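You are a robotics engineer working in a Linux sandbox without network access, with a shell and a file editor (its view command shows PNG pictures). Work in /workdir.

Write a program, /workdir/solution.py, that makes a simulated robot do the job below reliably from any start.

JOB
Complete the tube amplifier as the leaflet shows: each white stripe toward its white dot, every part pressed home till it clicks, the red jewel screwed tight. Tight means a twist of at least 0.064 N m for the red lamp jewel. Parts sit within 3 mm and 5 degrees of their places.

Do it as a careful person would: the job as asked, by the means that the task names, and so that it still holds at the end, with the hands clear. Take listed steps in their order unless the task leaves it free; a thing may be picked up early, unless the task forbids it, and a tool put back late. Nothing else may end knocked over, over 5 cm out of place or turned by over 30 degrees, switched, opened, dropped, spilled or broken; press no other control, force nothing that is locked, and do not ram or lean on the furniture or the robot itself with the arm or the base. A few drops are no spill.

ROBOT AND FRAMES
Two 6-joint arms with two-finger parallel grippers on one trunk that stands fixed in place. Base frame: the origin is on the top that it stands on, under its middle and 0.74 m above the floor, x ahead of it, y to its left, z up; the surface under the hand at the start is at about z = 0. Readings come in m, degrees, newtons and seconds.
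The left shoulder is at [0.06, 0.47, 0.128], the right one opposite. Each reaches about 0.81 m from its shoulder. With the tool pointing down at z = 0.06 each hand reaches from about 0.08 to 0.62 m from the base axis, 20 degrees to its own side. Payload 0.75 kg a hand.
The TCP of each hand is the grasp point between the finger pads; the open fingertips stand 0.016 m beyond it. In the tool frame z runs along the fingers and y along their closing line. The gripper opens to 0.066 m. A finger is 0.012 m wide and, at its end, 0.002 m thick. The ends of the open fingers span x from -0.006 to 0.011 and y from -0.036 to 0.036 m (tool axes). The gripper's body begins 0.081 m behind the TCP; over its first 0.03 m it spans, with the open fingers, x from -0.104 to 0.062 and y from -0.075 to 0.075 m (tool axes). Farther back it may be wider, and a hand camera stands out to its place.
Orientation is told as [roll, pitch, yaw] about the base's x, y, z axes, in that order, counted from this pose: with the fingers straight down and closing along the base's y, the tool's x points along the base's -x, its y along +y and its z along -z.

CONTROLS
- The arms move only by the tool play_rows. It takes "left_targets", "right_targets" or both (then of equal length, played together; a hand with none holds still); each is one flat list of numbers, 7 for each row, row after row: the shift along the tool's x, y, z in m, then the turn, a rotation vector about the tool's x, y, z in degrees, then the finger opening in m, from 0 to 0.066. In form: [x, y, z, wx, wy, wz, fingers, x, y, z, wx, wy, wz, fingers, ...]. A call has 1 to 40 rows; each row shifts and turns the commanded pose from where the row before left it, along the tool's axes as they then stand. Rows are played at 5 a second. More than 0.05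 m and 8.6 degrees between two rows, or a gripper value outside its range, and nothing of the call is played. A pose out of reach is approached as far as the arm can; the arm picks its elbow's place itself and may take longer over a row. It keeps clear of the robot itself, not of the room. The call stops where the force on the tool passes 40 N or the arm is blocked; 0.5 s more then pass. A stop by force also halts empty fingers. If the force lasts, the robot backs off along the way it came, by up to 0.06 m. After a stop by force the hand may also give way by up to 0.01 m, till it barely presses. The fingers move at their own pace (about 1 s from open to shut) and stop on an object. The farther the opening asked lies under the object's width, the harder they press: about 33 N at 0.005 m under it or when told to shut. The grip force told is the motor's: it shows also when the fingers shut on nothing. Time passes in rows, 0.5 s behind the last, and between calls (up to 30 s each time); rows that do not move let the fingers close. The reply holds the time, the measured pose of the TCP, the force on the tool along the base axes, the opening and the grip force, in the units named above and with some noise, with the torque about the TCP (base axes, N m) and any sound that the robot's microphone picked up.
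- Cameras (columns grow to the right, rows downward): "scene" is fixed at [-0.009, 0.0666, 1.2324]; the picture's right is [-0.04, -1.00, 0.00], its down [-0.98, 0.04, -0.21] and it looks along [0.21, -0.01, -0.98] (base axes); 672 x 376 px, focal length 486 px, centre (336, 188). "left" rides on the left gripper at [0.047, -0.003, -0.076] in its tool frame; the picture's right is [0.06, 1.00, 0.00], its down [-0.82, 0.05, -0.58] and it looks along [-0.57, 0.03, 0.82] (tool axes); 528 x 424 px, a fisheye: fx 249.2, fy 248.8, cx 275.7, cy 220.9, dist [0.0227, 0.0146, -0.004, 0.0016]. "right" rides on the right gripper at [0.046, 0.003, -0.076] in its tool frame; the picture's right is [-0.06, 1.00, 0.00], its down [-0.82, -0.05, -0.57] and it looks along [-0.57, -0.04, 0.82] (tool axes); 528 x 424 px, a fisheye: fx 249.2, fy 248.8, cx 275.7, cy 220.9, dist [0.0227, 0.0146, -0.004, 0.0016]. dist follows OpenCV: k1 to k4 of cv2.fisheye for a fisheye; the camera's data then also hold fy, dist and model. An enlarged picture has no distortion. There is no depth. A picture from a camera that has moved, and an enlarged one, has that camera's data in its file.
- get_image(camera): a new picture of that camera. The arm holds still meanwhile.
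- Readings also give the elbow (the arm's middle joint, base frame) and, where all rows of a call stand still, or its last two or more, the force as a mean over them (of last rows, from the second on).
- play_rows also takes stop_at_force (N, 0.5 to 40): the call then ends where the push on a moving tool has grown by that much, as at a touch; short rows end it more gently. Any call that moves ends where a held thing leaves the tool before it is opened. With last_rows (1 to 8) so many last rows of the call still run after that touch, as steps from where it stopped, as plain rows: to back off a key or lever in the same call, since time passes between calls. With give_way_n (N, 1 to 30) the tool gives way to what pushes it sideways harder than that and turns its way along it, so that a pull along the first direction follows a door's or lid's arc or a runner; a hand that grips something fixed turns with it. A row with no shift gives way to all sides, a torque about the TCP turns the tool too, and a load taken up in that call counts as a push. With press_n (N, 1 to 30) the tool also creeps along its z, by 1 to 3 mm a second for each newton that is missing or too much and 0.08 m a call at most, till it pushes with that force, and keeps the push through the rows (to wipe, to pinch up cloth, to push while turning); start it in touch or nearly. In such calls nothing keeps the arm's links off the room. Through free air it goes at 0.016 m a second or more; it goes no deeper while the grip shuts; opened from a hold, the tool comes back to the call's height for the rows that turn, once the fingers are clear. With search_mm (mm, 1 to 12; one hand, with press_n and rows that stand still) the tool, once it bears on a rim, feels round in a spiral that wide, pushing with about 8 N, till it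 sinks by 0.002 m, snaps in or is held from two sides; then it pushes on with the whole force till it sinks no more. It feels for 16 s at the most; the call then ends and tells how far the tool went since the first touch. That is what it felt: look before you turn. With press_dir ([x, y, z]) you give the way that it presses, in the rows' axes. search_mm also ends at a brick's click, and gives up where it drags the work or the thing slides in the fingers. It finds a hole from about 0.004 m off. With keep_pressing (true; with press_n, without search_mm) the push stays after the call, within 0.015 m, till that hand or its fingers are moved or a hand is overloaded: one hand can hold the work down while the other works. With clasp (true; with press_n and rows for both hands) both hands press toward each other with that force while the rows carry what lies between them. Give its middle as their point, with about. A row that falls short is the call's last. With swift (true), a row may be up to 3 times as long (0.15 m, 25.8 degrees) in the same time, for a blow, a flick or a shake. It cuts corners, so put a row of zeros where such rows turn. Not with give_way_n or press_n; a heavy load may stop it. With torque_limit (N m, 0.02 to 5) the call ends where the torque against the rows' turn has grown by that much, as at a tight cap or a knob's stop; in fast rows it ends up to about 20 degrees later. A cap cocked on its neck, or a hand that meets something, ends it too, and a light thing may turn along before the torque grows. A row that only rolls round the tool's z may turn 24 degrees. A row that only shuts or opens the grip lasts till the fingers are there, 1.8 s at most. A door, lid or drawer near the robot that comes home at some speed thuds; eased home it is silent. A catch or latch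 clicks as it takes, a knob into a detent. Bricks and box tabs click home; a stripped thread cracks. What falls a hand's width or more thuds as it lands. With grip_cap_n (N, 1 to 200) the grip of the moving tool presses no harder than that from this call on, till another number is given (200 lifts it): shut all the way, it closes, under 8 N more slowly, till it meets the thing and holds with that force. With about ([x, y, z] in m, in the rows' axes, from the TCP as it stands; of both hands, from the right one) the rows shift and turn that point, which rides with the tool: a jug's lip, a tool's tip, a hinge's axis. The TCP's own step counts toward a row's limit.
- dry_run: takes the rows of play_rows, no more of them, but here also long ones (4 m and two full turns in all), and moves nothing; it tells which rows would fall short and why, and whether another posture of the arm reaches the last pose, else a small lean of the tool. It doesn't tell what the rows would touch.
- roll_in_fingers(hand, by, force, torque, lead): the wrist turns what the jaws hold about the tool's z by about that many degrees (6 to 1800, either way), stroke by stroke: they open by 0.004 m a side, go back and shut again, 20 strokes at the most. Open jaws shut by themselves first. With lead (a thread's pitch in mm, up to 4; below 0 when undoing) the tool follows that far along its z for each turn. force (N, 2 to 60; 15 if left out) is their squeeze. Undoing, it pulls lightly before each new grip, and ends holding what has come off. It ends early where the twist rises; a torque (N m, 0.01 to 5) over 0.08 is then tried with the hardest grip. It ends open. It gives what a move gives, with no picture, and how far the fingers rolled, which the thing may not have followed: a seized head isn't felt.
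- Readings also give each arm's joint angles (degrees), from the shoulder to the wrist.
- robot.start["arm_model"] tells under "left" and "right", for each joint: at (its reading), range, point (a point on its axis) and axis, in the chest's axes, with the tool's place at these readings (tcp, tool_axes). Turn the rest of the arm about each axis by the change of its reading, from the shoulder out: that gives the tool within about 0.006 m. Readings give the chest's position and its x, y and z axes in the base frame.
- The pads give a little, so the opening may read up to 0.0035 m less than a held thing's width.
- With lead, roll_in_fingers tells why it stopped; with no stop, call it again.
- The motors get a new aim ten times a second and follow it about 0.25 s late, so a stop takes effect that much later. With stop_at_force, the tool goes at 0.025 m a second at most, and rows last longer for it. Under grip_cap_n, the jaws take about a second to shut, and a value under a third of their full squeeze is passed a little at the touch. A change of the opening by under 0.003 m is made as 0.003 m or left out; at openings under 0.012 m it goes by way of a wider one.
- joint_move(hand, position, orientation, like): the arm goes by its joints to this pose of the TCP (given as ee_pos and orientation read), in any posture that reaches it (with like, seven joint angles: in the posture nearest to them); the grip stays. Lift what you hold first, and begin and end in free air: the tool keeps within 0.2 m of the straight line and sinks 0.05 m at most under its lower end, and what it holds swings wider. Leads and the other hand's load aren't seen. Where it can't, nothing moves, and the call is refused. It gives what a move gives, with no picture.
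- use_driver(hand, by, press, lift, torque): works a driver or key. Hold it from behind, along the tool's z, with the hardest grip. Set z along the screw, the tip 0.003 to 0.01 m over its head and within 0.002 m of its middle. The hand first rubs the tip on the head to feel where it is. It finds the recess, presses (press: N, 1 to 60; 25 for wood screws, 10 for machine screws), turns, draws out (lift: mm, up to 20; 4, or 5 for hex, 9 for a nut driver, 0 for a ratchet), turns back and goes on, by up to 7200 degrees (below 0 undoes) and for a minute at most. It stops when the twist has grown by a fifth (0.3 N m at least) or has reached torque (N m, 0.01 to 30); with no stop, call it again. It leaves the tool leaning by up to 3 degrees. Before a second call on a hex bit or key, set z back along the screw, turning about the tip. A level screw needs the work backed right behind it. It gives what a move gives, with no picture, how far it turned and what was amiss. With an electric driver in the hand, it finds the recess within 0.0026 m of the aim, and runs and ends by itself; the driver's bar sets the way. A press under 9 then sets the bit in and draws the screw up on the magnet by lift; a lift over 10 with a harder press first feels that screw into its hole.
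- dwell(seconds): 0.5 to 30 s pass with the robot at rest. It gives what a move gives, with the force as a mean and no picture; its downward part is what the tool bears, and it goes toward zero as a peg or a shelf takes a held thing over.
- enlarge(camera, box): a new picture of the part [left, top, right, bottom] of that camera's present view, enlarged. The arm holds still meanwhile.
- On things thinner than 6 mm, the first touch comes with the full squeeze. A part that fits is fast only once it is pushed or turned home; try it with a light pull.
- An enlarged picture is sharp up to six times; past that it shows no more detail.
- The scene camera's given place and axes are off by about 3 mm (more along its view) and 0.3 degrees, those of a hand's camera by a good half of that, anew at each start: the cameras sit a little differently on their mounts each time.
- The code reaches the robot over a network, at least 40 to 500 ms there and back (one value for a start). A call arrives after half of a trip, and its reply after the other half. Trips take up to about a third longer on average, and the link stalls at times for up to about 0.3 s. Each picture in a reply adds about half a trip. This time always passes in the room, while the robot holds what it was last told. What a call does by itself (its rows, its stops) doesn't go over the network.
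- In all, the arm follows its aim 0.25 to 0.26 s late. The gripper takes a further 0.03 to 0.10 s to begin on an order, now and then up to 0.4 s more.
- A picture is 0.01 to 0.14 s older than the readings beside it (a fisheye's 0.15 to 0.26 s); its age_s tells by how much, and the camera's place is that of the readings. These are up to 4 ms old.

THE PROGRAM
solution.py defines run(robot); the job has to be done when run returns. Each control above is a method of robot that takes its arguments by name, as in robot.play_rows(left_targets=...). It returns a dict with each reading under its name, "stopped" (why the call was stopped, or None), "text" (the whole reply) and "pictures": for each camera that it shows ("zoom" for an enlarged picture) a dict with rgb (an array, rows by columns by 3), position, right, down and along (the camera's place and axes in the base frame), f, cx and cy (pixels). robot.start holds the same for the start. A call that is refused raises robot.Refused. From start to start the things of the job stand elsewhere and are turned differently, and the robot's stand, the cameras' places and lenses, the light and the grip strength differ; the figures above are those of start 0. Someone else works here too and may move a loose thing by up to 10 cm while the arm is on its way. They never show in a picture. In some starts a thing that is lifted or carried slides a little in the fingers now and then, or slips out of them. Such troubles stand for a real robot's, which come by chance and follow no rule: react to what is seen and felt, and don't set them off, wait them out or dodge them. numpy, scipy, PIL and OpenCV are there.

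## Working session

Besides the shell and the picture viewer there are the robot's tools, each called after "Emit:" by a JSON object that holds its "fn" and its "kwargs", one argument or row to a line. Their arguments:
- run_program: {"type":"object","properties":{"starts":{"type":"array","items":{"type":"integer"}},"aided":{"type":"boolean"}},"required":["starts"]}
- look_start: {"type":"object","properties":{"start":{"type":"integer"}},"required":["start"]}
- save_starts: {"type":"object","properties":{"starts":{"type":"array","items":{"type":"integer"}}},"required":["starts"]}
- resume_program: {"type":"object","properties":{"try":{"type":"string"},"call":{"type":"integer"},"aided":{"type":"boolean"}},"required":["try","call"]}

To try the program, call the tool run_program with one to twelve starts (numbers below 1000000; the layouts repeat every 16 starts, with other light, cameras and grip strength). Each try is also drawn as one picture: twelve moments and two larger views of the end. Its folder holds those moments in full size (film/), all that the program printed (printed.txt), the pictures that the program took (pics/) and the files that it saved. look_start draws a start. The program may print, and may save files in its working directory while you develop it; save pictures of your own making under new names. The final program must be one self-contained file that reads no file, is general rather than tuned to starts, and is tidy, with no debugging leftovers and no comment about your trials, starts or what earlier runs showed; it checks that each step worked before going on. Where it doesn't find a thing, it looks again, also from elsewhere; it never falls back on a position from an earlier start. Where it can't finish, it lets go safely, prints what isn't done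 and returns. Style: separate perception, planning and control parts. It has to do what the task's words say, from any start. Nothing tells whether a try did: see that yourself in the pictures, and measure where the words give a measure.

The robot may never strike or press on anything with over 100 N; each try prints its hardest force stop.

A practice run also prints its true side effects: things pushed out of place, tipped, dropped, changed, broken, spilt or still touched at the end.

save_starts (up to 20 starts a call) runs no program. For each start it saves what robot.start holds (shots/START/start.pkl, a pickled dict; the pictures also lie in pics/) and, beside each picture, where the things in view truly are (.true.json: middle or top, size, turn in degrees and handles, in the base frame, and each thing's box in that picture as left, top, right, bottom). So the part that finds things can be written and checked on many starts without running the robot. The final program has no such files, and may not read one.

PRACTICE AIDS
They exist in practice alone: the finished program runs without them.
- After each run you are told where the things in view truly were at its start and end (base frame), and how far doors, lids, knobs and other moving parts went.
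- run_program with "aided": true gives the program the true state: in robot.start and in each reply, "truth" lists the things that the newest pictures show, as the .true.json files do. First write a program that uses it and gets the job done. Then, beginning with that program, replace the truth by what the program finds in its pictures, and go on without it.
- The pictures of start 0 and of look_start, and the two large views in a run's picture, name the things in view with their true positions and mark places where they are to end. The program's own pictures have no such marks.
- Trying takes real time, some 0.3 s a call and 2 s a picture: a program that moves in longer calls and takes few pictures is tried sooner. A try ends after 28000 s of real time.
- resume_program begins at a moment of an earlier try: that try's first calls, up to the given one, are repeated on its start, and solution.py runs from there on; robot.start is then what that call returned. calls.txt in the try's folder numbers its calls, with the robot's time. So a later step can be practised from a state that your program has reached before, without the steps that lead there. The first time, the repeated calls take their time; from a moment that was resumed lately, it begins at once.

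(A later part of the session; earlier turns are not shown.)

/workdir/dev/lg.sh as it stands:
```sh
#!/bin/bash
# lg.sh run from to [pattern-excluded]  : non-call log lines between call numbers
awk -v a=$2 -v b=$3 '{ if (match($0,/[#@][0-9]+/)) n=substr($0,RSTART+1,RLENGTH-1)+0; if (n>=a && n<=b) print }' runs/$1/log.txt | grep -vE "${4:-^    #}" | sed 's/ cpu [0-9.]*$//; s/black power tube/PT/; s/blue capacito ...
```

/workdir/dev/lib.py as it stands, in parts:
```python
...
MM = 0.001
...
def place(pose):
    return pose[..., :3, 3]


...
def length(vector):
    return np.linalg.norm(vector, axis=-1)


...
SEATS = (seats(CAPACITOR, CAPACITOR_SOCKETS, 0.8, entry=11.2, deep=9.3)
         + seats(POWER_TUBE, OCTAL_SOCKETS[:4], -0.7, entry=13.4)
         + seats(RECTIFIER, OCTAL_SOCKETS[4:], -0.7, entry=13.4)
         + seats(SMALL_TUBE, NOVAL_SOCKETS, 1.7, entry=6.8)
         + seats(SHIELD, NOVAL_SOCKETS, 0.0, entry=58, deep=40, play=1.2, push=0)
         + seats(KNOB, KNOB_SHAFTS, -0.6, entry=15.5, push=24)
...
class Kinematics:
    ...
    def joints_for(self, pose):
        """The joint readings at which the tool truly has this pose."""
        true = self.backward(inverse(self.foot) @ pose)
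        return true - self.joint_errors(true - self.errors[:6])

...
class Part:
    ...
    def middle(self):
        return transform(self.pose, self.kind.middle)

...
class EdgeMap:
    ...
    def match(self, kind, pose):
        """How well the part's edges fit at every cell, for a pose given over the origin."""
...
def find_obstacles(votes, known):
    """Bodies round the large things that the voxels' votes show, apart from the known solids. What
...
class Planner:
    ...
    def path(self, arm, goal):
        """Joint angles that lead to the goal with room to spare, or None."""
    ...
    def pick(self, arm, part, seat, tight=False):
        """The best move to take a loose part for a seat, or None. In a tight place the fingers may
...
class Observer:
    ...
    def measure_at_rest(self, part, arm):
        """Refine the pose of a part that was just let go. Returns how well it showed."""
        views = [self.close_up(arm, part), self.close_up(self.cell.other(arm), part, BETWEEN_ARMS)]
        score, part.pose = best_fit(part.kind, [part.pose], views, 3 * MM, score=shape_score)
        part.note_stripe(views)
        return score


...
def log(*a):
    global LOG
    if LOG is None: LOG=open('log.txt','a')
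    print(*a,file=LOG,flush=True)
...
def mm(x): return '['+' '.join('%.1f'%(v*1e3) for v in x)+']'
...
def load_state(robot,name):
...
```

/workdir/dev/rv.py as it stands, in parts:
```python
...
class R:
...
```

```bash
cd /workdir/dev; cat > t60.py <<'E'
from rv import *
def go(run,pos):
    D=pickle.load(open(f'/workdir/data/cand_{run}.pkl','rb'))
    for n in sorted(int(os.path.basename(f)[:-4]) for f in glob.glob(f'/workdir/runs/{run}/st/*.pkl')):
        cell=load_state(R(),f'/workdir/runs/{run}/st/{n}.pkl'); sc=cell.scene
        sc.obstacles=find_obstacles(D['votes'].astype(int),sc.fixed)
        ps=[p for p in sc.loose if length(p.middle[:2]-np.array(pos)*MM)<0.01]
        if not ps: break
        p=ps[0]; seat=next(s for s in SEATS if s.kind is p.kind)
        ms=[cell.planner.pick(cell.arms[int(pos[1]<0)],p,seat,t) for t in (False,True)]
        print(run,n,['%.1f %s %s'%(m.cost,mm(place(m.pose)),m.arm.kin.joints_for(m.pose).round()) if m else None for m in ms],[(o.kind.name,round(length(o.middle-p.middle)*1e3)) for o in sc.loose if o is not p and length(o.middle-p.middle)<.1])
go('026_start142',(-218,289)); go('026_start139',(-133,457))
E
timeout 570 python3 t60.py; grep -E "^LISTED|^!!" ../runs/026_start1{33,42,44,41,43}/log.txt | cut -c1-170
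```

```text
026_start142 269 [None, None] [('black power tube', 40)]
026_start142 327 [None, None] [('black power tube', 40)]
026_start142 391 [None, None] [('black power tube', 40)]
026_start142 431 [None, None] [('black power tube', 40)]
026_start142 509 ['6.0 [-199.1 312.2 25.8] [ 64.  -7. 144.  -9.  63. 120.]', '5.8 [-199.1 312.2 25.8] [ 64.  -7. 144.  -9.  63. 120.]'] []
026_start139 269 ['5.2 [-128.7 448.0 26.1] [ 25.   2. 142. -23.  72. 143.]', '3.9 [-127.7 443.6 23.5] [ 16.  -6. 145. -16.  64. -49.]'] []
026_start139 331 ['5.2 [-128.7 448.0 26.1] [ 25.   2. 142. -23.  72. 143.]', '3.9 [-127.7 443.6 23.5] [ 16.  -6. 145. -16.  64. -49.]'] []
026_start139 359 ['5.2 [-128.7 448.0 26.1] [ 25.   2. 142. -23.  72. 143.]', '3.9 [-127.7 443.6 23.5] [ 16.  -6. 145. -16.  64. -49.]'] []
026_start139 408 ['5.2 [-128.7 448.0 26.1] [ 25.   2. 142. -23.  72. 143.]', '3.9 [-127.7 443.6 23.5] [ 16.  -6. 145. -16.  64. -49.]'] []
026_start139 465 ['5.2 [-128.7 448.0 26.1] [ 25.   2. 142. -23.  72. 143.]', '3.9 [-127.7 443.6 23.5] [ 16.  -6. 145. -16.  64. -49.]'] []
026_start139 528 ['5.2 [-128.7 448.0 26.1] [ 25.   2. 142. -23.  72. 143.]', '3.9 [-127.7 443.6 23.5] [ 16.  -6. 145. -16.  64. -49.]'] []
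026_start139 612 ['5.2 [-128.7 448.0 26.1] [ 25.   2. 142. -23.  72. 143.]', '3.9 [-127.7 443.6 23.5] [ 16.  -6. 145. -16.  64. -49.]'] []
026_start139 693 ['5.2 [-128.7 448.0 26.1] [ 25.   2. 142. -23.  72. 143.]', '3.9 [-127.7 443.6 23.5] [ 16.  -6. 145. -16.  64. -49.]'] []
026_start139 706 ['5.2 [-128.7 448.0 26.1] [ 25.   2. 142. -23.  72. 143.]', '3.9 [-127.7 443.6 23.5] [ 16.  -6. 145. -16.  64. -49.]'] []
026_start139 818 ['5.2 [-128.0 447.9 24.7] [ 28.   2. 143. -26.  70. 152.]', '5.1 [-128.0 447.9 24.7] [ 28.   2. 143. -26.  70. 152.]'] []
026_start139 821 ['5.2 [-128.0 447.9 24.7] [ 28.   2. 143. -26.  70. 152.]', '5.1 [-128.0 447.9 24.7] [ 28.   2. 143. -26.  70. 152.]'] []
026_start139 830 ['5.1 [-128.0 447.9 24.7] [ 28.   2. 143. -26.  70. 152.]', '5.1 [-128.0 447.9 24.7] [ 28.   2. 143. -26.  70. 152.]'] []
026_start139 837 ['5.6 [-129.8 443.8 25.7] [ 29.   1. 144. -26.  70. 153.]', '4.5 [-127.9 440.8 23.5] [ 16.  -4. 144. -15.  65. -49.]'] []
026_start139 867 ['5.2 [-128.7 444.6 26.0] [ 25.   4. 141. -23.  73. 143.]', '4.0 [-127.9 441.2 24.0] [ 17.  -5. 144. -16.  64. -48.]'] []
../runs/026_start133/log.txt:LISTED cpu 37 views 52 capab 0.85 [75.1 343.1 24.7]; capab 0.77 [-228.1 181.7 15.7]; tubeb 0.74 [180.8 245.4 15.7]; shiet 0.73 [-46.3 -314.1 
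../runs/026_start133/log.txt:!! feel_in@675 Failed: the black power tube did not go into its seat
../runs/026_start142/log.txt:LISTED cpu 32 views 52 knobp 0.80 [-254.8 -342.5 9.5]; rectb 0.76 [-131.8 468.7 16.2]; knobp 0.74 [65.3 -344.1 18.4]; capab 0.73 [-165.2 68.8
../runs/026_start144/log.txt:LISTED cpu 25 views 52 capab 0.82 [-180.3 176.6 15.7]; capab 0.82 [-133.7 316.8 24.5]; knobp 0.78 [-252.7 -322.3 9.5]; tubeb 0.76 [50.6 332.2
../runs/026_start144/log.txt:!! insert@1321 Failed: the pointer knob came loose again
../runs/026_start144/log.txt:!! take@1524 Lost: the red jewel is not where it was seen
../runs/026_start144/log.txt:LISTED cpu 60 views 20 jewer 0.61 [-206.6 -174.8 9.9]
../runs/026_start141/log.txt:LISTED cpu 36 views 52 knobp 0.82 [-247.2 -330.2 9.5]; knobp 0.79 [-219.2 -185.1 9.5]; shiet 0.77 [-173.4 -298.6 18.6]; capab 0.76 [-69.7 244
../runs/026_start143/log.txt:LISTED cpu 35 views 52 knobp 0.81 [-274.8 -406.1 9.5]; capab 0.81 [-233.5 128.4 15.7]; knobp 0.79 [-138.7 -465.7 9.5]; capab 0.78 [185.1 217.
../runs/026_start143/log.txt:!! take@1375 Lost: the pointer knob is not where it was seen
../runs/026_start143/log.txt:LISTED cpu 66 views 22 knobp 0.74 [-220.6 -197.4 9.5]
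```

```bash
cd /workdir; dev/lg.sh 026_start137 299 404 '^    #' 215 | head -60; echo; dev/lg.sh 026_start139 296 360 '^    #' 215 | head -50
```

```text
  measure_held@300 CAP r=ok score [0.8  0.74] moved [0.0 0.0 0.7] turn [-0.0 0.1 0.1] grip [7.6 0.1 23.1] axis [-15.7 0.2] known 0 stripes []
LINE_UP@300 t353 
  measure_held@310 CAP r=ok score [0.76 0.75] moved [-0.6 0.0 -0.2] turn [-0.1 0.2 0.0] grip [8.3 0.3 23.5] axis [-16.0 0.2] known 0 stripes []
FEEL_IN@310 t375 tilt 16.2 q[54. 47. 34. -3. 86. 27.]
  POISE tries 4 [0.3 0.4 -1.0]
  SINK from [0.3 0.4 14.2] to [-0.3 0.7 8.1] tcp [-0.5 0.5 8.1] calls 2 [4.1, 4.9, 4.5] {}
PRESS@320 t386 
  LEAN 4.0 [-0.6 0.3 7.8] [0.3 -0.3 0.4] [-0.3, -1.6, 1.5] [0.18, -0.2, 0.07] {}
  LEAN 4.0 [-0.8 -0.2 7.1] [0.2 -0.1 0.4] [-1.7, -4.0, 4.6] [0.11, -0.25, 0.05] {}
  LEAN 4.0 [-1.2 -0.4 5.4] [0.2 -0.0 0.4] [4.0, 4.4, 13.4] [-0.04, -0.03, 0.05] {}
  LEAN 4.0 [-1.3 -0.4 5.2] [0.2 -0.0 0.4] [4.0, 2.9, 15.2] [0.01, -0.27, 0.07] {}
  LEAN 4.0 [-1.2 -0.8 4.5] [0.1 0.0 0.3] [4.5, 4.7, 19.6] [0.05, -0.24, 0.01] {}
  LEAN 4.0 [-3.4 -1.6 2.9] [-0.3 0.7 0.2] [-3.4, -5.1, 20.3] [0.08, -0.26, -0.03] {}
  LEAN 4.0 [-3.5 -1.7 0.0] [-0.3 0.6 0.3] [5.8, 5.4, 29.3] [-0.12, 0.06, -0.03] {'snap': 1}
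CHECK@329 t396 
  measure_at_rest@332 CAP r=0.790 score [0.73 0.76] moved [1.4 1.0 1.2] turn [2.8 -4.7 -0.0] at [69.9 -10.4 59.1] axis [-4.1 -2.5] roll 0.2 known 0 stripes []
  measure_at_rest@334 CAP r=0.779 score [0.71 0.77] moved [0.0 -0.1 0.0] turn [-0.0 -0.0 -0.0] at [70.0 -10.5 59.2] axis [-4.1 -2.4] roll -0.2 known 0 stripes []
UNSEAT@334 t397 
!! check@334 Failed: the CAP does not sit right
FILL@334 t397 0 CAP 1 attempt 2
TAKE@334 t397 
  confirm@341 CAP r=True score [0.74] moved [0.9 -0.9 0.2] turn [0.5 0.1 0.0] at [70.9 -11.1 59.3] axis [-4.0 -2.9] roll -0.2 known 0 stripes []
CLOSE_ON@341 t416 left tilt 8 at [67.5 -10.7 115.9] q[ 51.  43.  45.   4.  84. 132.]
LIFT@347 t423 
  LEAN -3.0 [-3.6 0.3 -2.9] [-19.0 9.1 47.8] [3.7, -4.2, -0.2] [-0.01, 0.0, 0.01] {}
  LEAN -3.0 [-3.5 0.3 -2.8] [-18.8 9.1 47.9] [5.0, -6.8, 0.0] [0.09, 0.13, -0.01] {}
  LEAN -3.0 [-3.5 0.8 -2.7] [-18.8 9.0 47.9] [1.5, -1.3, -5.8] [-0.04, 0.09, -0.02] {}
  LEAN -3.0 [-3.0 1.2 -2.3] [-18.7 9.0 48.0] [4.1, -3.7, -6.8] [0.1, 0.14, -0.01] {}
  LEAN -3.0 [-3.1 1.3 -1.2] [-18.7 9.0 48.0] [-3.4, 3.9, -13.1] [-0.07, 0.04, 0.01] {}
  LEAN -3.0 [-3.1 1.3 -1.1] [-18.7 9.0 48.0] [-0.5, 2.8, -16.2] [-0.13, -0.07, 0.01] {}
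  LEAN -3.0 [-3.1 1.4 -1.0] [-18.7 9.0 48.0] [-2.3, 3.5, -17.9] [-0.12, -0.07, -0.03] {}
  LEAN -3.0 [-3.1 1.4 -0.8] [-18.7 9.0 48.0] [-1.1, 2.3, -19.1] [-0.1, -0.01, 0.02] {}
  LEAN -3.0 [-3.3 -0.0 4.8] [-19.1 9.2 47.9] [1.2, -2.0, -7.9] [0.12, 0.23, 0.02] {'pop': 1}
FILL@359 t435 0 CAP 1 attempt 3
FOLLOW_CHASSIS@359 t435 
  SLIDE [-0.2 0.1 0.0] [0.0 0.0 0.0]
  SLIDE [-0.2 0.1 0.0] [0.0 0.0 0.0]
REGRASP_FOR@369 t452 
LINE_UP@369 t452 
  measure_held@379 CAP r=ok score [0.74 0.73] moved [0.1 0.9 0.5] turn [0.3 -0.1 0.0] grip [-0.2 0.1 20.6] axis [8.3 -0.1] known 0 stripes []
FEEL_IN@379 t472 tilt 8.3 q[ 49.  45.  38.   9.  90. 123.]
  POISE tries 5 [0.1 0.5 -2.2]
  SINK from [0.1 0.5 13.0] to [0.4 0.4 9.2] tcp [0.1 0.5 9.2] calls 2 [4.2, -5.8, 5.3] {}
PRESS@391 t485 
  LEAN 4.0 [0.2 0.8 8.6] [-0.1 -0.3 -0.4] [1.8, -2.2, 4.5] [0.02, -0.02, 0.05] {}
  LEAN 4.0 [0.1 0.9 7.4] [-0.3 -0.4 -0.3] [3.5, -3.8, 7.8] [-0.01, -0.05, 0.03] {}
  LEAN 4.0 [0.1 0.6 6.4] [-0.3 -0.4 -0.3] [2.6, -2.5, 9.9] [-0.05, 0.01, 0.03] {}
  LEAN 4.0 [0.2 1.0 5.3] [-0.3 -0.4 -0.2] [4.0, -5.3, 15.4] [-0.03, 0.0, -0.03] {}
  LEAN 4.0 [0.1 0.8 4.6] [-0.3 -0.6 -0.4] [-1.2, 1.6, 15.9] [-0.22, -0.2, 0.03] {}
  LEAN 4.0 [0.2 0.7 4.5] [-0.3 -0.5 -0.4] [1.9, -3.7, 21.4] [-0.07, -0.09, 0.08] {}
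  LEAN 4.0 [0.3 1.7 3.4] [-0.0 -0.6 -0.4] [-0.1, 0.7, 22.9] [-0.2, -0.12, 0.04] {}
  LEAN 4.0 [1.0 2.1 -0.5] [0.3 -0.4 -0.4] [3.2, -5.6, 29.4] [0.14, -0.01, 0.04] {'snap': 1}
CHECK@401 t495 
  measure_at_rest@404 CAP r=0.794 score [0.74 0.76] moved [0.1 -1.1 1.3] turn [-2.0 1.5 -0.0] at [70.5 -10.9 58.6] axis [1.2 1.8] roll -0.4 known 0 stripes []
FILL@404 t496 1 CAP 2 attempt 1
TAKE@404 t496 

  measure_held@299 CAP r=ok score [0.66 0.73] moved [0.4 0.1 0.4] turn [-0.1 0.0 0.1] grip [-3.5 0.1 21.8] axis [16.1 -0.0] known 0 stripes []
LINE_UP@299 t389 
  measure_held@308 CAP r=ok score [0.69 0.78] moved [0.1 0.2 0.1] turn [-0.2 -0.2 0.0] grip [-3.4 0.3 22.1] axis [16.4 -0.3] known 0 stripes []
FEEL_IN@308 t406 tilt 16.6 q[ 55.  45.  40.  -2.  79. 158.]
  POISE tries 4 [0.1 -0.1 1.4]
  SINK from [0.1 -0.1 16.6] to [0.2 -0.4 7.6] tcp [-0.2 -0.9 7.6] calls 2 [3.8, 6.8, 5.3] {}
PRESS@318 t419 
  LEAN 4.0 [-0.3 -1.0 6.6] [0.7 -0.6 -0.6] [3.1, 5.9, 5.4] [0.07, 0.05, -0.05] {}
  LEAN 4.0 [-0.4 -1.1 6.1] [0.7 -0.6 -0.6] [2.7, 4.6, 7.9] [0.06, 0.06, -0.01] {}
  LEAN 4.0 [-0.5 -1.1 5.4] [0.7 -0.5 -0.6] [-0.5, 1.3, 10.3] [0.19, 0.0, -0.02] {}
  LEAN 4.0 [-0.4 -1.0 4.4] [0.6 -0.5 -0.5] [-0.3, 1.2, 13.8] [0.2, 0.05, -0.04] {}
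  LEAN 4.0 [-0.5 -1.2 3.4] [0.6 -0.6 -0.4] [3.8, 5.8, 20.3] [0.23, 0.2, -0.02] {}
  LEAN 4.0 [-1.3 -3.4 -0.2] [-0.4 -0.0 -0.3] [-2.2, -4.1, 19.8] [0.34, 0.13, -0.09] {'snap': 1}
CHECK@326 t428 
  measure_at_rest@329 CAP r=0.812 score [0.65 0.8 ] moved [0.2 1.2 0.9] turn [4.9 -1.9 0.0] at [70.1 -10.8 58.6] axis [-1.9 -4.5] roll -0.4 known 0 stripes []
  measure_at_rest@331 CAP r=0.822 score [0.67 0.8 ] moved [0.1 -0.0 0.0] turn [-0.0 -0.1 -0.0] at [70.3 -10.8 58.7] axis [-2.0 -4.5] roll -0.2 known 0 stripes []
UNSEAT@331 t430 
!! check@331 Failed: the CAP does not sit right
FILL@331 t430 0 CAP 1 attempt 2
TAKE@331 t430 
  confirm@338 CAP r=True score [0.72] moved [0.1 -0.1 0.2] turn [-0.0 0.0 0.0] at [70.4 -11.0 58.8] axis [-2.0 -4.4] roll -0.2 known 0 stripes []
CLOSE_ON@338 t450 left tilt 16 at [69.1 -11.7 115.0] q[ 50.  44.  45.   6.  84. 128.]
LIFT@345 t460 
  LEAN -3.0 [1.1 2.3 2.1] [2.6 8.7 -174.4] [-6.5, 7.0, -14.6] [-0.15, -0.15, 0.0] {}
  LEAN -3.0 [1.1 2.3 2.1] [2.6 8.7 -174.4] [-5.0, 6.5, -13.8] [0.06, -0.11, -0.02] {}
  LEAN -3.0 [1.1 2.2 2.1] [2.6 8.7 -174.4] [-4.3, 5.9, -16.9] [0.03, -0.12, -0.03] {}
  LEAN -3.0 [0.9 2.7 2.5] [2.5 8.9 -174.4] [-6.3, 7.4, -19.9] [0.01, -0.05, -0.03] {}
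  LEAN -3.0 [0.9 2.7 2.5] [2.3 8.8 -174.4] [-0.3, -0.2, -17.2] [0.3, 0.07, -0.08] {}
  LEAN -3.0 [1.0 2.7 2.5] [2.3 8.8 -174.4] [0.9, 1.9, -19.2] [0.32, 0.08, -0.02] {}
  LEAN -3.0 [1.0 2.6 2.5] [2.3 8.6 -174.4] [-0.1, 1.7, -21.5] [0.28, 0.06, -0.05] {}
  LEAN -3.0 [1.0 2.3 2.8] [2.3 8.6 -174.4] [1.4, -1.9, -21.2] [0.32, 0.13, -0.03] {}
  LEAN -3.0 [1.1 1.2 2.9] [2.1 8.1 -174.4] [5.3, -5.2, -18.9] [0.32, 0.24, -0.04] {}
  LEAN -3.0 [1.2 0.6 3.7] [2.0 7.6 -174.4] [8.4, -8.3, -17.6] [0.41, 0.27, -0.02] {}
  LEAN -3.0 [3.3 -7.1 62.1] [7.9 -1.6 -174.1] [0.1, 0.3, 0.2] [0.07, -0.02, -0.01] {'pop': 1}
FILL@359 t476 0 CAP 1 attempt 3
FOLLOW_CHASSIS@359 t476 
```

```bash
cd /workdir; python3 - <<'E'
import re,glob,numpy as np,collections
S=collections.defaultdict(list)
for f in sorted(glob.glob('/workdir/runs/02[56]*/log.txt')):
    L=open(f).read().split('\n')
    for i,l in enumerate(L):
        m=re.match(r'  measure_at_rest@(\d+) (.*?) r=.* at \[(.*?)\] axis \[(.*?)\] roll (\S+) known (\d)',l)
        if m and any(x.startswith('CHECK') for x in L[i-6:i]):
            S[m[2]].append((round(float(np.hypot(*map(float,m[4].split()))),1),float(m[5]),int(m[6]),f[23:26],m[1]))
for k,v in S.items():
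    t=np.array([x[0] for x in v]); r=np.array([x[1] for x in v])
    print(k,len(v),'tilt pct',np.percentile(t,[50,80,95,100]).round(1),'roll mean %.1f sd %.1f'%(r.mean(),r.std()),'seen',np.mean([x[2]==2 for x in v]).round(2))
    print('   ',sorted(v,key=lambda x:-np.hypot(x[0],x[1]*(k not in('blue capacitor','tube shield','red jewel'))))[:7])
E
ls runs/026_start142 runs/026_start142/film | head -40; grep -E "measure_at_rest.*power" runs/026_start142/log.txt | cut -c1-230
```

```text
blue capacitor 32 tilt pct [0.7 2.1 4.8 4.9] roll mean -0.1 sd 0.2 seen 0.0
    [(4.9, -0.4, 0, '139', '329'), (4.9, -0.2, 0, '139', '331'), (4.8, 0.2, 0, '137', '332'), (4.8, -0.2, 0, '137', '334'), (2.6, 0.0, 0, '137', '616'), (2.5, 0.3, 0, '130', '328'), (2.2, -0.4, 0, '137', '404')]
black power tube 56 tilt pct [0.2 0.4 0.9 1.8] roll mean -0.1 sd 0.6 seen 1.0
    [(0.6, 3.0, 2, '142', '588'), (1.8, -0.9, 2, '137', '745'), (1.7, -0.5, 2, '141', '731'), (1.5, -0.3, 2, '132', '548'), (0.1, -1.3, 2, '140', '424'), (0.0, -1.0, 2, '144', '721'), (0.1, -0.9, 2, '140', '499')]
brown rectifier 13 tilt pct [0.1 0.2 0.2 0.2] roll mean -0.1 sd 0.4 seen 1.0
    [(0.1, -1.0, 2, '140', '681'), (0.1, -0.6, 2, '132', '787'), (0.1, 0.5, 2, '136', '680'), (0.1, -0.5, 2, '142', '731'), (0.0, 0.5, 2, '138', '711'), (0.1, -0.4, 2, '141', '798'), (0.2, -0.3, 2, '129', '792')]
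small tube 39 tilt pct [0.2 0.4 0.5 2.4] roll mean -0.2 sd 0.5 seen 1.0
    [(2.4, -1.1, 2, '138', '771'), (0.4, -1.5, 2, '130', '944'), (0.4, -1.4, 2, '143', '1023'), (0.4, -1.1, 2, '136', '824'), (0.2, -1.1, 2, '137', '1154'), (0.3, -1.0, 2, '129', '920'), (0.2, -0.8, 2, '144', '897')]
tube shield 38 tilt pct [0.2 0.2 0.3 0.4] roll mean 0.0 sd 0.4 seen 0.0
    [(0.4, -0.2, 0, '136', '1004'), (0.4, 0.5, 0, '142', '1075'), (0.3, -0.6, 0, '129', '1202'), (0.3, -0.0, 0, '140', '1024'), (0.2, -0.9, 0, '129', '1053'), (0.2, 0.4, 0, '130', '998'), (0.2, 0.5, 0, '130', '1077')]
pointer knob 37 tilt pct [0.3 0.5 0.8 1. ] roll mean 0.3 sd 1.3 seen 1.0
    [(1.0, -3.8, 2, '142', '1356'), (0.4, -2.8, 2, '133', '1355'), (0.7, 2.5, 2, '129', '1325'), (0.1, 2.5, 2, '141', '1341'), (1.0, 1.9, 2, '136', '1290'), (0.6, 2.0, 2, '130', '1358'), (0.1, 1.9, 2, '142', '1263')]
red jewel 12 tilt pct [0.8 1.3 1.7 1.9] roll mean 0.1 sd 0.2 seen 0.0
    [(1.9, 0.2, 0, '143', '1600'), (1.6, 0.1, 0, '142', '1417'), (1.4, 0.2, 0, '140', '1292'), (1.1, -0.1, 0, '130', '1572'), (0.8, -0.1, 0, '132', '1584'), (0.8, 0.4, 0, '136', '1369'), (0.7, -0.1, 0, '138', '1516')]
runs/026_start142:
calls.txt
film
film.png
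log.txt
ov
pics
printed.txt
solution.py
st

runs/026_start142/film:
00_0s.png
01_52s.png
02_120s.png
03_195s.png
04_321s.png
05_500s.png
06_766s.png
07_944s.png
08_1169s.png
09_1443s.png
10_1888s.png
11_2289s.png
  measure_at_rest@431 black power tube r=0.733 score [0.71 0.64] moved [0.1 0.1 0.6] turn [0.1 0.3 -0.1] at [-4.1 142.8 56.9] axis [0.0 -0.1] roll -0.1 known 2 stripes ['0:0.00', '-0:1.07'] cpu 0.3
  measure_at_rest@509 black power tube r=0.719 score [0.71 0.64] moved [0.2 0.2 0.1] turn [0.0 0.2 0.1] at [-4.2 77.2 57.0] axis [0.2 -0.0] roll 0.0 known 2 stripes ['0:0.00', '0:1.10'] cpu 0.3
  measure_at_rest@588 black power tube r=0.776 score [0.72 0.71] moved [-0.4 0.3 0.9] turn [0.2 0.9 2.9] at [-3.9 11.1 55.8] axis [0.6 0.2] roll 3.0 known 2 stripes ['0:0.13', '-0:1.17'] cpu 0.2
  measure_at_rest@663 black power tube r=0.738 score [0.69 0.69] moved [-1.0 -0.6 0.5] turn [-1.3 1.3 0.1] at [-3.8 -55.0 56.3] axis [0.5 0.1] roll -0.4 known 2 stripes ['-1:0.28', '-0:1.16'] cpu 0.3
```

```bash
cd /workdir; dev/lg.sh 026_start133 570 760 '^    #|POISE' 200 | head -48; echo; dev/lg.sh 026_start137 420 616 '^    #|POISE|LEAN' 200 | head -40; echo;  dev/lg.sh 026_start144 1296 1345 'XXXX' 170 | head -50
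```

```text
  measure_held@574 PT r=ok score [0.44 0.64] moved [0.6 -0.2 0.1] turn [-0.2 -2.5 -2.6] grip [-7.8 0.2 29.9] axis [21.2 -0.7] known 2 stripes ['0:0.00', '0:1.18']
FEEL_IN@574 t696 tilt 21.7 q[  67.   39.   47.  -20.   83. -122.]
  SINK from [-0.1 0.1 13.8] to [0.8 0.4 5.2] tcp [0.4 0.1 5.2] calls 2 [-0.8, -2.5, 3.2] {}
  SINK from [-0.4 -0.2 15.0] to [0.2 0.2 5.4] tcp [-0.2 0.1 5.4] calls 2 [-1.3, 0.5, 5.7] {}
  SINK from [0.5 0.3 17.5] to [0.7 1.0 5.4] tcp [-0.3 -0.4 5.4] calls 3 [-0.2, 3.5, 5.2] {}
  SINK from [0.4 -0.1 15.7] to [0.3 -0.4 15.3] tcp [-0.0 -0.7 15.3] calls 1 [2.8, 5.4, 6.4] {}
  SINK from [-0.6 -1.1 17.1] to [1.5 0.2 5.2] tcp [1.0 -0.1 5.2] calls 3 [1.6, 2.7, 6.9] {}
  SINK from [0.1 1.0 13.1] to [0.1 0.9 5.5] tcp [-0.2 0.1 5.5] calls 2 [0.6, 4.1, 6.0] {}
  SINK from [-0.9 -2.4 13.4] to [0.6 -1.3 7.0] tcp [0.0 -1.5 7.0] calls 2 [-1.2, -1.3, 6.1] {}
!! feel_in@675 Failed: the PT did not go into its seat
LIFT@676 t791 
  LEAN -3.0 [-0.3 -2.5 6.8] [0.4 -0.7 0.8] [1.5, 2.1, -1.9] [0.09, 0.01, 0.01] {}
  LEAN -3.0 [-0.4 -2.5 7.9] [0.4 -0.8 0.9] [0.5, 0.6, -2.3] [0.01, 0.1, 0.03] {}
  LEAN -3.0 [0.1 -2.1 13.4] [0.7 -1.3 0.9] [-0.9, -0.6, -2.9] [0.03, 0.1, 0.02] {}
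FILL@681 t795 4 PT 3 attempt 2
REGRASP_FOR@681 t795 
LINE_UP@681 t795 
  measure_held@690 PT r=ok score [0.46 0.68] moved [0.5 0.1 -5.0] turn [0.2 -0.0 1.0] grip [-9.1 0.4 34.7] axis [21.1 -0.6] known 2 stripes ['0:0.00', '-0:1.17']
  measure_held@695 PT r=ok score [0.44 0.65] moved [-0.7 -0.3 -0.9] turn [0.2 0.9 0.0] grip [-9.7 -0.3 35.1] axis [21.8 0.0] known 2 stripes ['0:0.00', '-0:1.14']
FEEL_IN@695 t806 tilt 22.4 q[  66.   40.   44.  -17.   85. -125.]
  SINK from [-0.1 0.2 14.2] to [0.0 1.5 1.4] tcp [-0.6 0.5 1.4] calls 3 [1.1, 6.5, 5.5] {}
PRESS@706 t819 
  LEAN 4.0 [-0.6 0.0 1.4] [0.9 -0.5 0.1] [0.9, 3.0, 7.3] [-0.03, 0.04, 0.05] {}
  LEAN 4.0 [-0.6 -0.2 1.3] [1.0 -0.5 0.0] [1.2, 2.7, 11.7] [-0.23, 0.03, -0.01] {}
  LEAN 4.0 [-0.7 -0.2 1.2] [1.0 -0.5 -0.1] [0.9, -0.2, 13.0] [0.11, -0.19, 0.08] {}
  LEAN 4.0 [-0.1 -0.4 0.2] [1.0 -0.4 -0.1] [0.4, 0.5, 15.9] [-0.04, -0.22, 0.1] {'snap': 1}
CHECK@712 t825 
  measure_at_rest@715 PT r=0.657 score [0.51 0.73] moved [0.4 0.0 -0.3] turn [-1.1 -0.1 -0.1] at [-3.0 11.2 56.3] axis [-0.5 0.1] roll -0.2 known 2 stripes ['0:0.00', '-0:1.19']
FILL@715 t826 5 PT 4 attempt 1
TAKE@715 t826 
  confirm@720 PT r=True score [0.71] moved [0.6 0.4 0.1] turn [-0.0 -0.3 0.2] at [116.4 87.3 25.3] axis [55.8 -9.9] roll -51.5 known 0 stripes ['171:0.01']
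CLOSE_ON@720 t842 left tilt 105 at [176.0 77.1 23.9] q[39. 50. 51. -2. 72. 30.]
LIFT@726 t849 
REGRASP_FOR@729 t852 
HAND_OVER@729 t852 cost 3.3
  measure_held@738 PT r=ok score [0.6  0.66] moved [0.9 2.0 0.2] turn [0.5 -0.1 -0.2] grip [19.3 0.4 3.0] axis [-55.1 0.1] known 0 stripes ['-159:0.12', '0:0.00']
CLOSE_ON@738 t872 right tilt 0 at [-203.7 8.4 132.8] q[ 75.  11. 124. 152.  29. -37.]
  measure_held@748 PT r=ok score [0.72 0.73] moved [-0.0 1.6 -0.1] turn [0.0 -0.1 -0.2] grip [3.8 0.3 31.8] axis [-0.1 -0.1] known 0 stripes ['-131:0.01', '-164:0.09']
LINE_UP@748 t882 
  measure_held@758 PT r=ok score [0.73 0.62] moved [0.1 0.3 0.7] turn [-0.0 0.1 17.2] grip [4.1 0.0 31.3] axis [-0.0 -0.2] known 2 stripes ['-163:0.00', '-0:1.03']

  measure_held@424 CAP r=ok score [0.72 0.76] moved [-0.5 -0.9 0.4] turn [0.0 0.1 0.1] grip [9.0 0.6 11.3] axis [57.3 -0.1] known 0 stripes []
CLOSE_ON@424 t537 right tilt 8 at [-181.4 -35.3 122.7] q[ 59.  11. 118.  90.  46. 156.]
  measure_held@435 CAP r=ok score [0.74 0.71] moved [0.1 -0.2 -0.2] turn [-0.2 -0.2 -0.1] grip [-3.3 0.4 23.1] axis [8.3 -0.2] known 0 stripes []
LINE_UP@435 t550 
  measure_held@444 CAP r=ok score [0.73 0.71] moved [0.1 -0.0 -0.2] turn [-0.3 0.1 0.0] grip [-3.7 0.7 23.3] axis [8.7 -0.2] known 0 stripes []
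FEEL_IN@444 t563 tilt 8.8 q[ 48.  40.  47.   7.  88. 162.]
  SINK from [0.4 -0.7 13.2] to [0.2 -0.7 12.3] tcp [0.0 -0.6 12.3] calls 2 [2.8, 2.3, 5.3] {}
  SINK from [-0.4 -0.5 14.7] to [0.1 0.1 12.5] tcp [-0.1 -0.1 12.5] calls 2 [3.0, 3.6, 4.1] {}
  SINK from [-0.1 -0.1 15.0] to [0.1 0.5 12.4] tcp [-0.1 0.2 12.4] calls 2 [4.3, 3.3, 4.8] {}
  SINK from [-0.1 -0.1 14.8] to [-0.0 -0.1 10.5] tcp [-0.4 -0.1 10.5] calls 2 [0.7, 1.9, 6.6] {}
  SINK from [-0.9 -3.0 14.4] to [-0.7 -3.1 14.2] tcp [-0.7 -2.7 14.1] calls 1 [4.4, 3.2, 3.6] {}
  SINK from [-0.2 -0.2 16.6] to [0.3 0.6 15.2] tcp [-0.3 0.3 15.2] calls 2 [2.4, 2.9, 8.2] {}
  SINK from [-0.3 0.1 15.4] to [-0.3 0.2 15.4] tcp [-0.5 -0.1 15.4] calls 1 [2.6, 3.2, 4.8] {}
!! feel_in@536 Failed: the CAP did not go into its seat
LIFT@537 t658 
FILL@539 t660 1 CAP 2 attempt 2
REGRASP_FOR@539 t660 
LINE_UP@539 t660 
  measure_held@548 CAP r=ok score [0.74 0.76] moved [0.7 1.8 -3.5] turn [5.4 -2.3 -0.0] grip [-2.3 0.5 27.7] axis [2.8 -0.6] known 0 stripes []
  measure_held@555 CAP r=ok score [0.79 0.78] moved [-0.2 0.4 -6.4] turn [0.6 -0.3 -0.0] grip [-2.8 0.2 34.1] axis [2.4 -0.1] known 0 stripes []
REGRASP_FOR@555 t683 
HAND_OVER@555 t683 cost 3.1
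  measure_held@563 CAP r=ok score [0.76 0.73] moved [-0.5 0.2 -2.8] turn [-3.0 -1.6 0.5] grip [-0.8 -0.2 36.4] axis [-1.1 0.0] known 0 stripes []
CLOSE_ON@563 t708 left tilt 90 at [-195.9 41.2 90.3] q[ 89.   0. 128. -54.  29. -98.]
  measure_held@575 CAP r=ok score [0.73 0.75] moved [-0.6 -0.3 0.9] turn [0.0 0.0 0.1] grip [9.3 0.6 1.2] axis [57.3 -0.0] known 0 stripes []
HAND_OVER@575 t721 cost 1.5
  measure_held@581 CAP r=ok score [0.72 0.72] moved [0.3 -0.3 0.1] turn [-0.2 -0.2 -0.1] grip [9.7 0.5 1.3] axis [57.3 -0.0] known 0 stripes []
CLOSE_ON@581 t729 right tilt 8 at [-178.6 20.2 110.8] q[ 64.  20. 100.  65.  44.  -9.]
  measure_held@591 CAP r=ok score [0.76 0.72] moved [-0.5 0.5 0.2] turn [0.0 0.3 0.3] grip [6.8 0.4 23.6] axis [-8.4 -0.1] known 0 stripes []
LINE_UP@591 t741 
  measure_held@599 CAP r=ok score [0.71 0.75] moved [0.0 -0.1 -0.2] turn [-0.1 0.1 -0.0] grip [7.2 0.2 23.9] axis [-8.6 -0.1] known 0 stripes []
FEEL_IN@599 t753 tilt 8.7 q[ 48.  40.  46.   5.  87. -10.]
  SINK from [-0.0 0.5 14.5] to [-0.4 -0.3 8.4] tcp [-0.9 -0.9 8.5] calls 2 [4.6, 4.6, 5.6] {}
PRESS@605 t761 
CHECK@613 t770 
  measure_at_rest@616 CAP r=0.804 score [0.73 0.79] moved [0.1 0.8 0.4] turn [2.2 -1.4 0.0] at [69.9 -64.1 58.7] axis [-1.5 -2.1] roll 0.0 known 0 stripes []
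FILL@616 t771 2 PT 1 attempt 1
TAKE@616 t771 

    #1297 t2244.6 r dwel p[-212.6 -162.3 146.3] F[0.4, 0.0, 2.1] T[0.05, 0.05, -0.09] gap 66.0/0 
  measure_held@1298 KNOB r=ok score [0.53 0.46] moved [-0.5 0.2 1.0] turn [-0.2 -0.1 1.7] grip [4.5 0.5 8.4] axis [-8.4 0.1] known 2 stripes ['-0:0.62', '-2:0.14']
FEEL_IN@1298 t2245 tilt 8.4 q[ 60.  17.  92.  -6.  77. 121.]
    #1299 t2246.8 l play1 p[-63.9 -11.9 102.4] F[-1.2, 0.9, 1.6] T[0.05, -0.01, 0.03] gap 24.3/33 
    #1300 t2247.9 l play1 p[-63.9 -11.4 93.8] F[-0.3, 0.2, 0.9] T[-0.04, -0.02, 0.06] gap 24.3/33 
    #1301 t2249.0 l play1 p[-64.7 -10.0 100.7] F[0.0, -0.9, -2.5] T[-0.05, -0.03, 0.02] gap 24.3/33 
    #1302 t2250.2 l play1 p[-64.8 -10.3 95.0] F[1.0, 0.1, 1.3] T[0.05, 0.02, -0.01] gap 24.3/33 
    #1303 t2251.3 l play1 p[-64.9 -8.9 100.7] F[0.7, -0.6, -2.5] T[-0.05, -0.01, 0.06] gap 24.3/34 
    #1304 t2252.5 l play1 p[-64.4 -11.2 94.9] F[-0.5, -0.1, 1.1] T[0.05, 0.01, 0.01] gap 24.3/33 
    #1305 t2253.6 l play1 p[-63.7 -9.0 100.4] F[-0.8, 0.5, -2.1] T[-0.08, -0.03, 0.07] gap 24.3/33 
    #1306 t2254.8 l play1 p[-64.9 -10.1 92.8] F[-0.7, 0.4, 0.2] T[-0.05, -0.04, 0.01] gap 24.3/33 
    #1307 t2255.9 l play1 p[-63.5 -10.0 101.3] F[0.1, -0.1, -3.2] T[-0.08, -0.02, 0.04] gap 24.3/33 
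    #1308 t2257.0 l play1 p[-63.3 -10.4 95.1] F[0.0, -0.5, 0.8] T[0.05, 0.0, -0.06] gap 24.3/34 
  POISE tries 5 [0.6 0.1 0.9]
    #1309 t2258.9 l play5 p[-63.6 -10.0 82.9] F[-0.2, -0.3, 0.8] T[0.05, -0.01, -0.08] gap 24.0/33 
    #1310 t2260.8 l play5 p[-63.2 -10.6 76.5] F[-0.2, -0.4, 12.6] T[0.1, 0.18, -0.05] gap 24.0/33 
    #1311 t2262.7 l play5 p[-63.6 -10.1 76.6] F[-0.4, 0.9, 1.9] T[-0.09, -0.08, -0.04] gap 24.0/33 
  SINK from [0.6 0.1 20.4] to [0.3 0.3 1.8] tcp [0.3 0.4 1.8] calls 3 [-0.4, 0.9, 1.9] {}
PRESS@1311 t2263 
    #1312 t2263.9 l play1 p[-63.6 -10.1 76.5] F[0.7, -3.0, 6.4] T[0.05, 0.02, -0.07] gap 24.0/33 
  LEAN 4.0 [0.3 0.4 1.7] [-0.4 0.1 0.5] [0.7, -3.0, 6.4] [0.05, 0.02, -0.07] {}
    #1313 t2265.0 l play1 p[-63.5 -10.1 76.4] F[1.3, -2.0, 10.6] T[-0.04, -0.06, 0.02] gap 24.0/33 
  LEAN 4.0 [0.4 0.4 1.6] [-0.4 0.1 0.5] [1.3, -2.0, 10.6] [-0.04, -0.06, 0.02] {}
    #1314 t2266.2 l play1 p[-63.6 -10.1 76.3] F[0.3, 0.6, 14.8] T[-0.11, -0.07, -0.07] gap 24.0/34 
  LEAN 4.0 [0.3 0.5 1.5] [-0.5 0.1 0.5] [0.3, 0.6, 14.8] [-0.11, -0.07, -0.07] {}
    #1315 t2267.4 l play1 p[-63.7 -10.3 75.4] F[1.3, -1.7, 16.6] T[0.1, -0.04, -0.08] gap 24.0/32 heard: snap
  LEAN 4.0 [0.2 0.3 0.6] [-0.5 0.3 0.7] [1.3, -1.7, 16.6] [0.1, -0.04, -0.08] {'snap': 1}
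    #1316 t2268.6 l play1 p[-63.8 -10.0 78.1] F[-1.0, -0.1, -2.2] T[-0.05, -0.07, 0.05] gap 24.3/33 heard: pop
    #1317 t2269.9 l play1 p[-63.7 -8.9 79.1] F[-0.3, 0.2, -1.7] T[0.05, 0.05, -0.04] gap 36.3/0 
    #1318 t2272.0 l play6 p[-64.8 -13.4 129.7] F[0.3, -0.3, -1.7] T[-0.04, -0.09, 0.04] gap 36.3/0 
CHECK@1318 t2272 
    #1319 t2273.5 l dwel p[-64.7 -13.9 131.1] F[-0.1, -0.2, -2.1] T[-0.06, -0.06, 0.02] gap 36.3/0 
  measure_at_rest@1321 KNOB r=0.705 score [0.66 0.54] moved [-0.1 -0.2 1.3] turn [-0.0 -0.4 1.1] at [-65.9 -13.1 58.3] axis [-0.1 0.5] roll 1.8 known 2 stripes ['-0:1.11'
!! insert@1321 Failed: the KNOB came loose again
FILL@1321 t2274 13 KNOB 1 attempt 2
PRESS_ON_TOP@1321 t2274 
    #1322 t2276.5 l play1 p[-65.9 -15.5 131.7] F[0.4, -0.4, -2.1] T[-0.04, -0.02, 0.07] gap 15.3/0 
    #1323 t2277.6 l join p[-66.2 -15.3 132.0] F[-0.8, 1.0, -0.6] T[0.01, -0.01, -0.01] gap 15.3/0 
    #1324 t2279.0 l play2 p[-63.5 -10.7 112.8] F[2.3, -4.3, -1.0] T[0.12, 0.04, -0.06] gap 15.3/0 
    #1325 t2280.2 l play1 p[-63.9 -9.8 106.6] F[0.5, 0.5, 2.3] T[0.02, 0.04, -0.02] gap 15.3/0 
    #1326 t2281.4 l play1 p[-64.5 -10.6 99.8] F[0.2, -0.2, 1.2] T[-0.01, 0.09, -0.02] gap 15.3/0 
    #1327 t2282.5 l play1 p[-66.7 -8.9 105.4] F[0.4, -0.1, -2.8] T[0.0, -0.03, 0.0] gap 15.3/0 
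    #1328 t2283.6 l play1 p[-65.0 -9.2 99.7] F[-0.2, -0.3, 2.2] T[0.02, 0.09, -0.04] gap 15.3/0 
    #1329 t2284.8 l play1 p[-66.9 -8.6 105.1] F[0.7, 0.2, -2.1] T[-0.02, -0.03, 0.01] gap 15.3/0 
    #1330 t2285.9 l play1 p[-64.6 -9.6 99.1] F[-0.2, 0.5, 1.6] T[0.04, 0.04, 0.06] gap 15.3/0 
  POISE tries 3 [0.4 0.6 -0.1]
    #1331 t2287.9 l play5 p[-64.2 -10.0 93.4] F[-0.7, -0.5, 12.6] T[0.18, 0.15, 0.04] gap 15.3/0 
    #1332 t2289.9 l play5 p[-64.4 -9.4 93.2] F[-0.1, 0.1, 3.1] T[-0.11, -0.02, 0.05] gap 15.3/0 
  SINK from [0.4 0.6 7.8] to [0.6 0.7 1.9] tcp [0.5 0.8 1.9] calls 2 [-0.1, 0.1, 3.1] {}
PRESS@1332 t2290 
```

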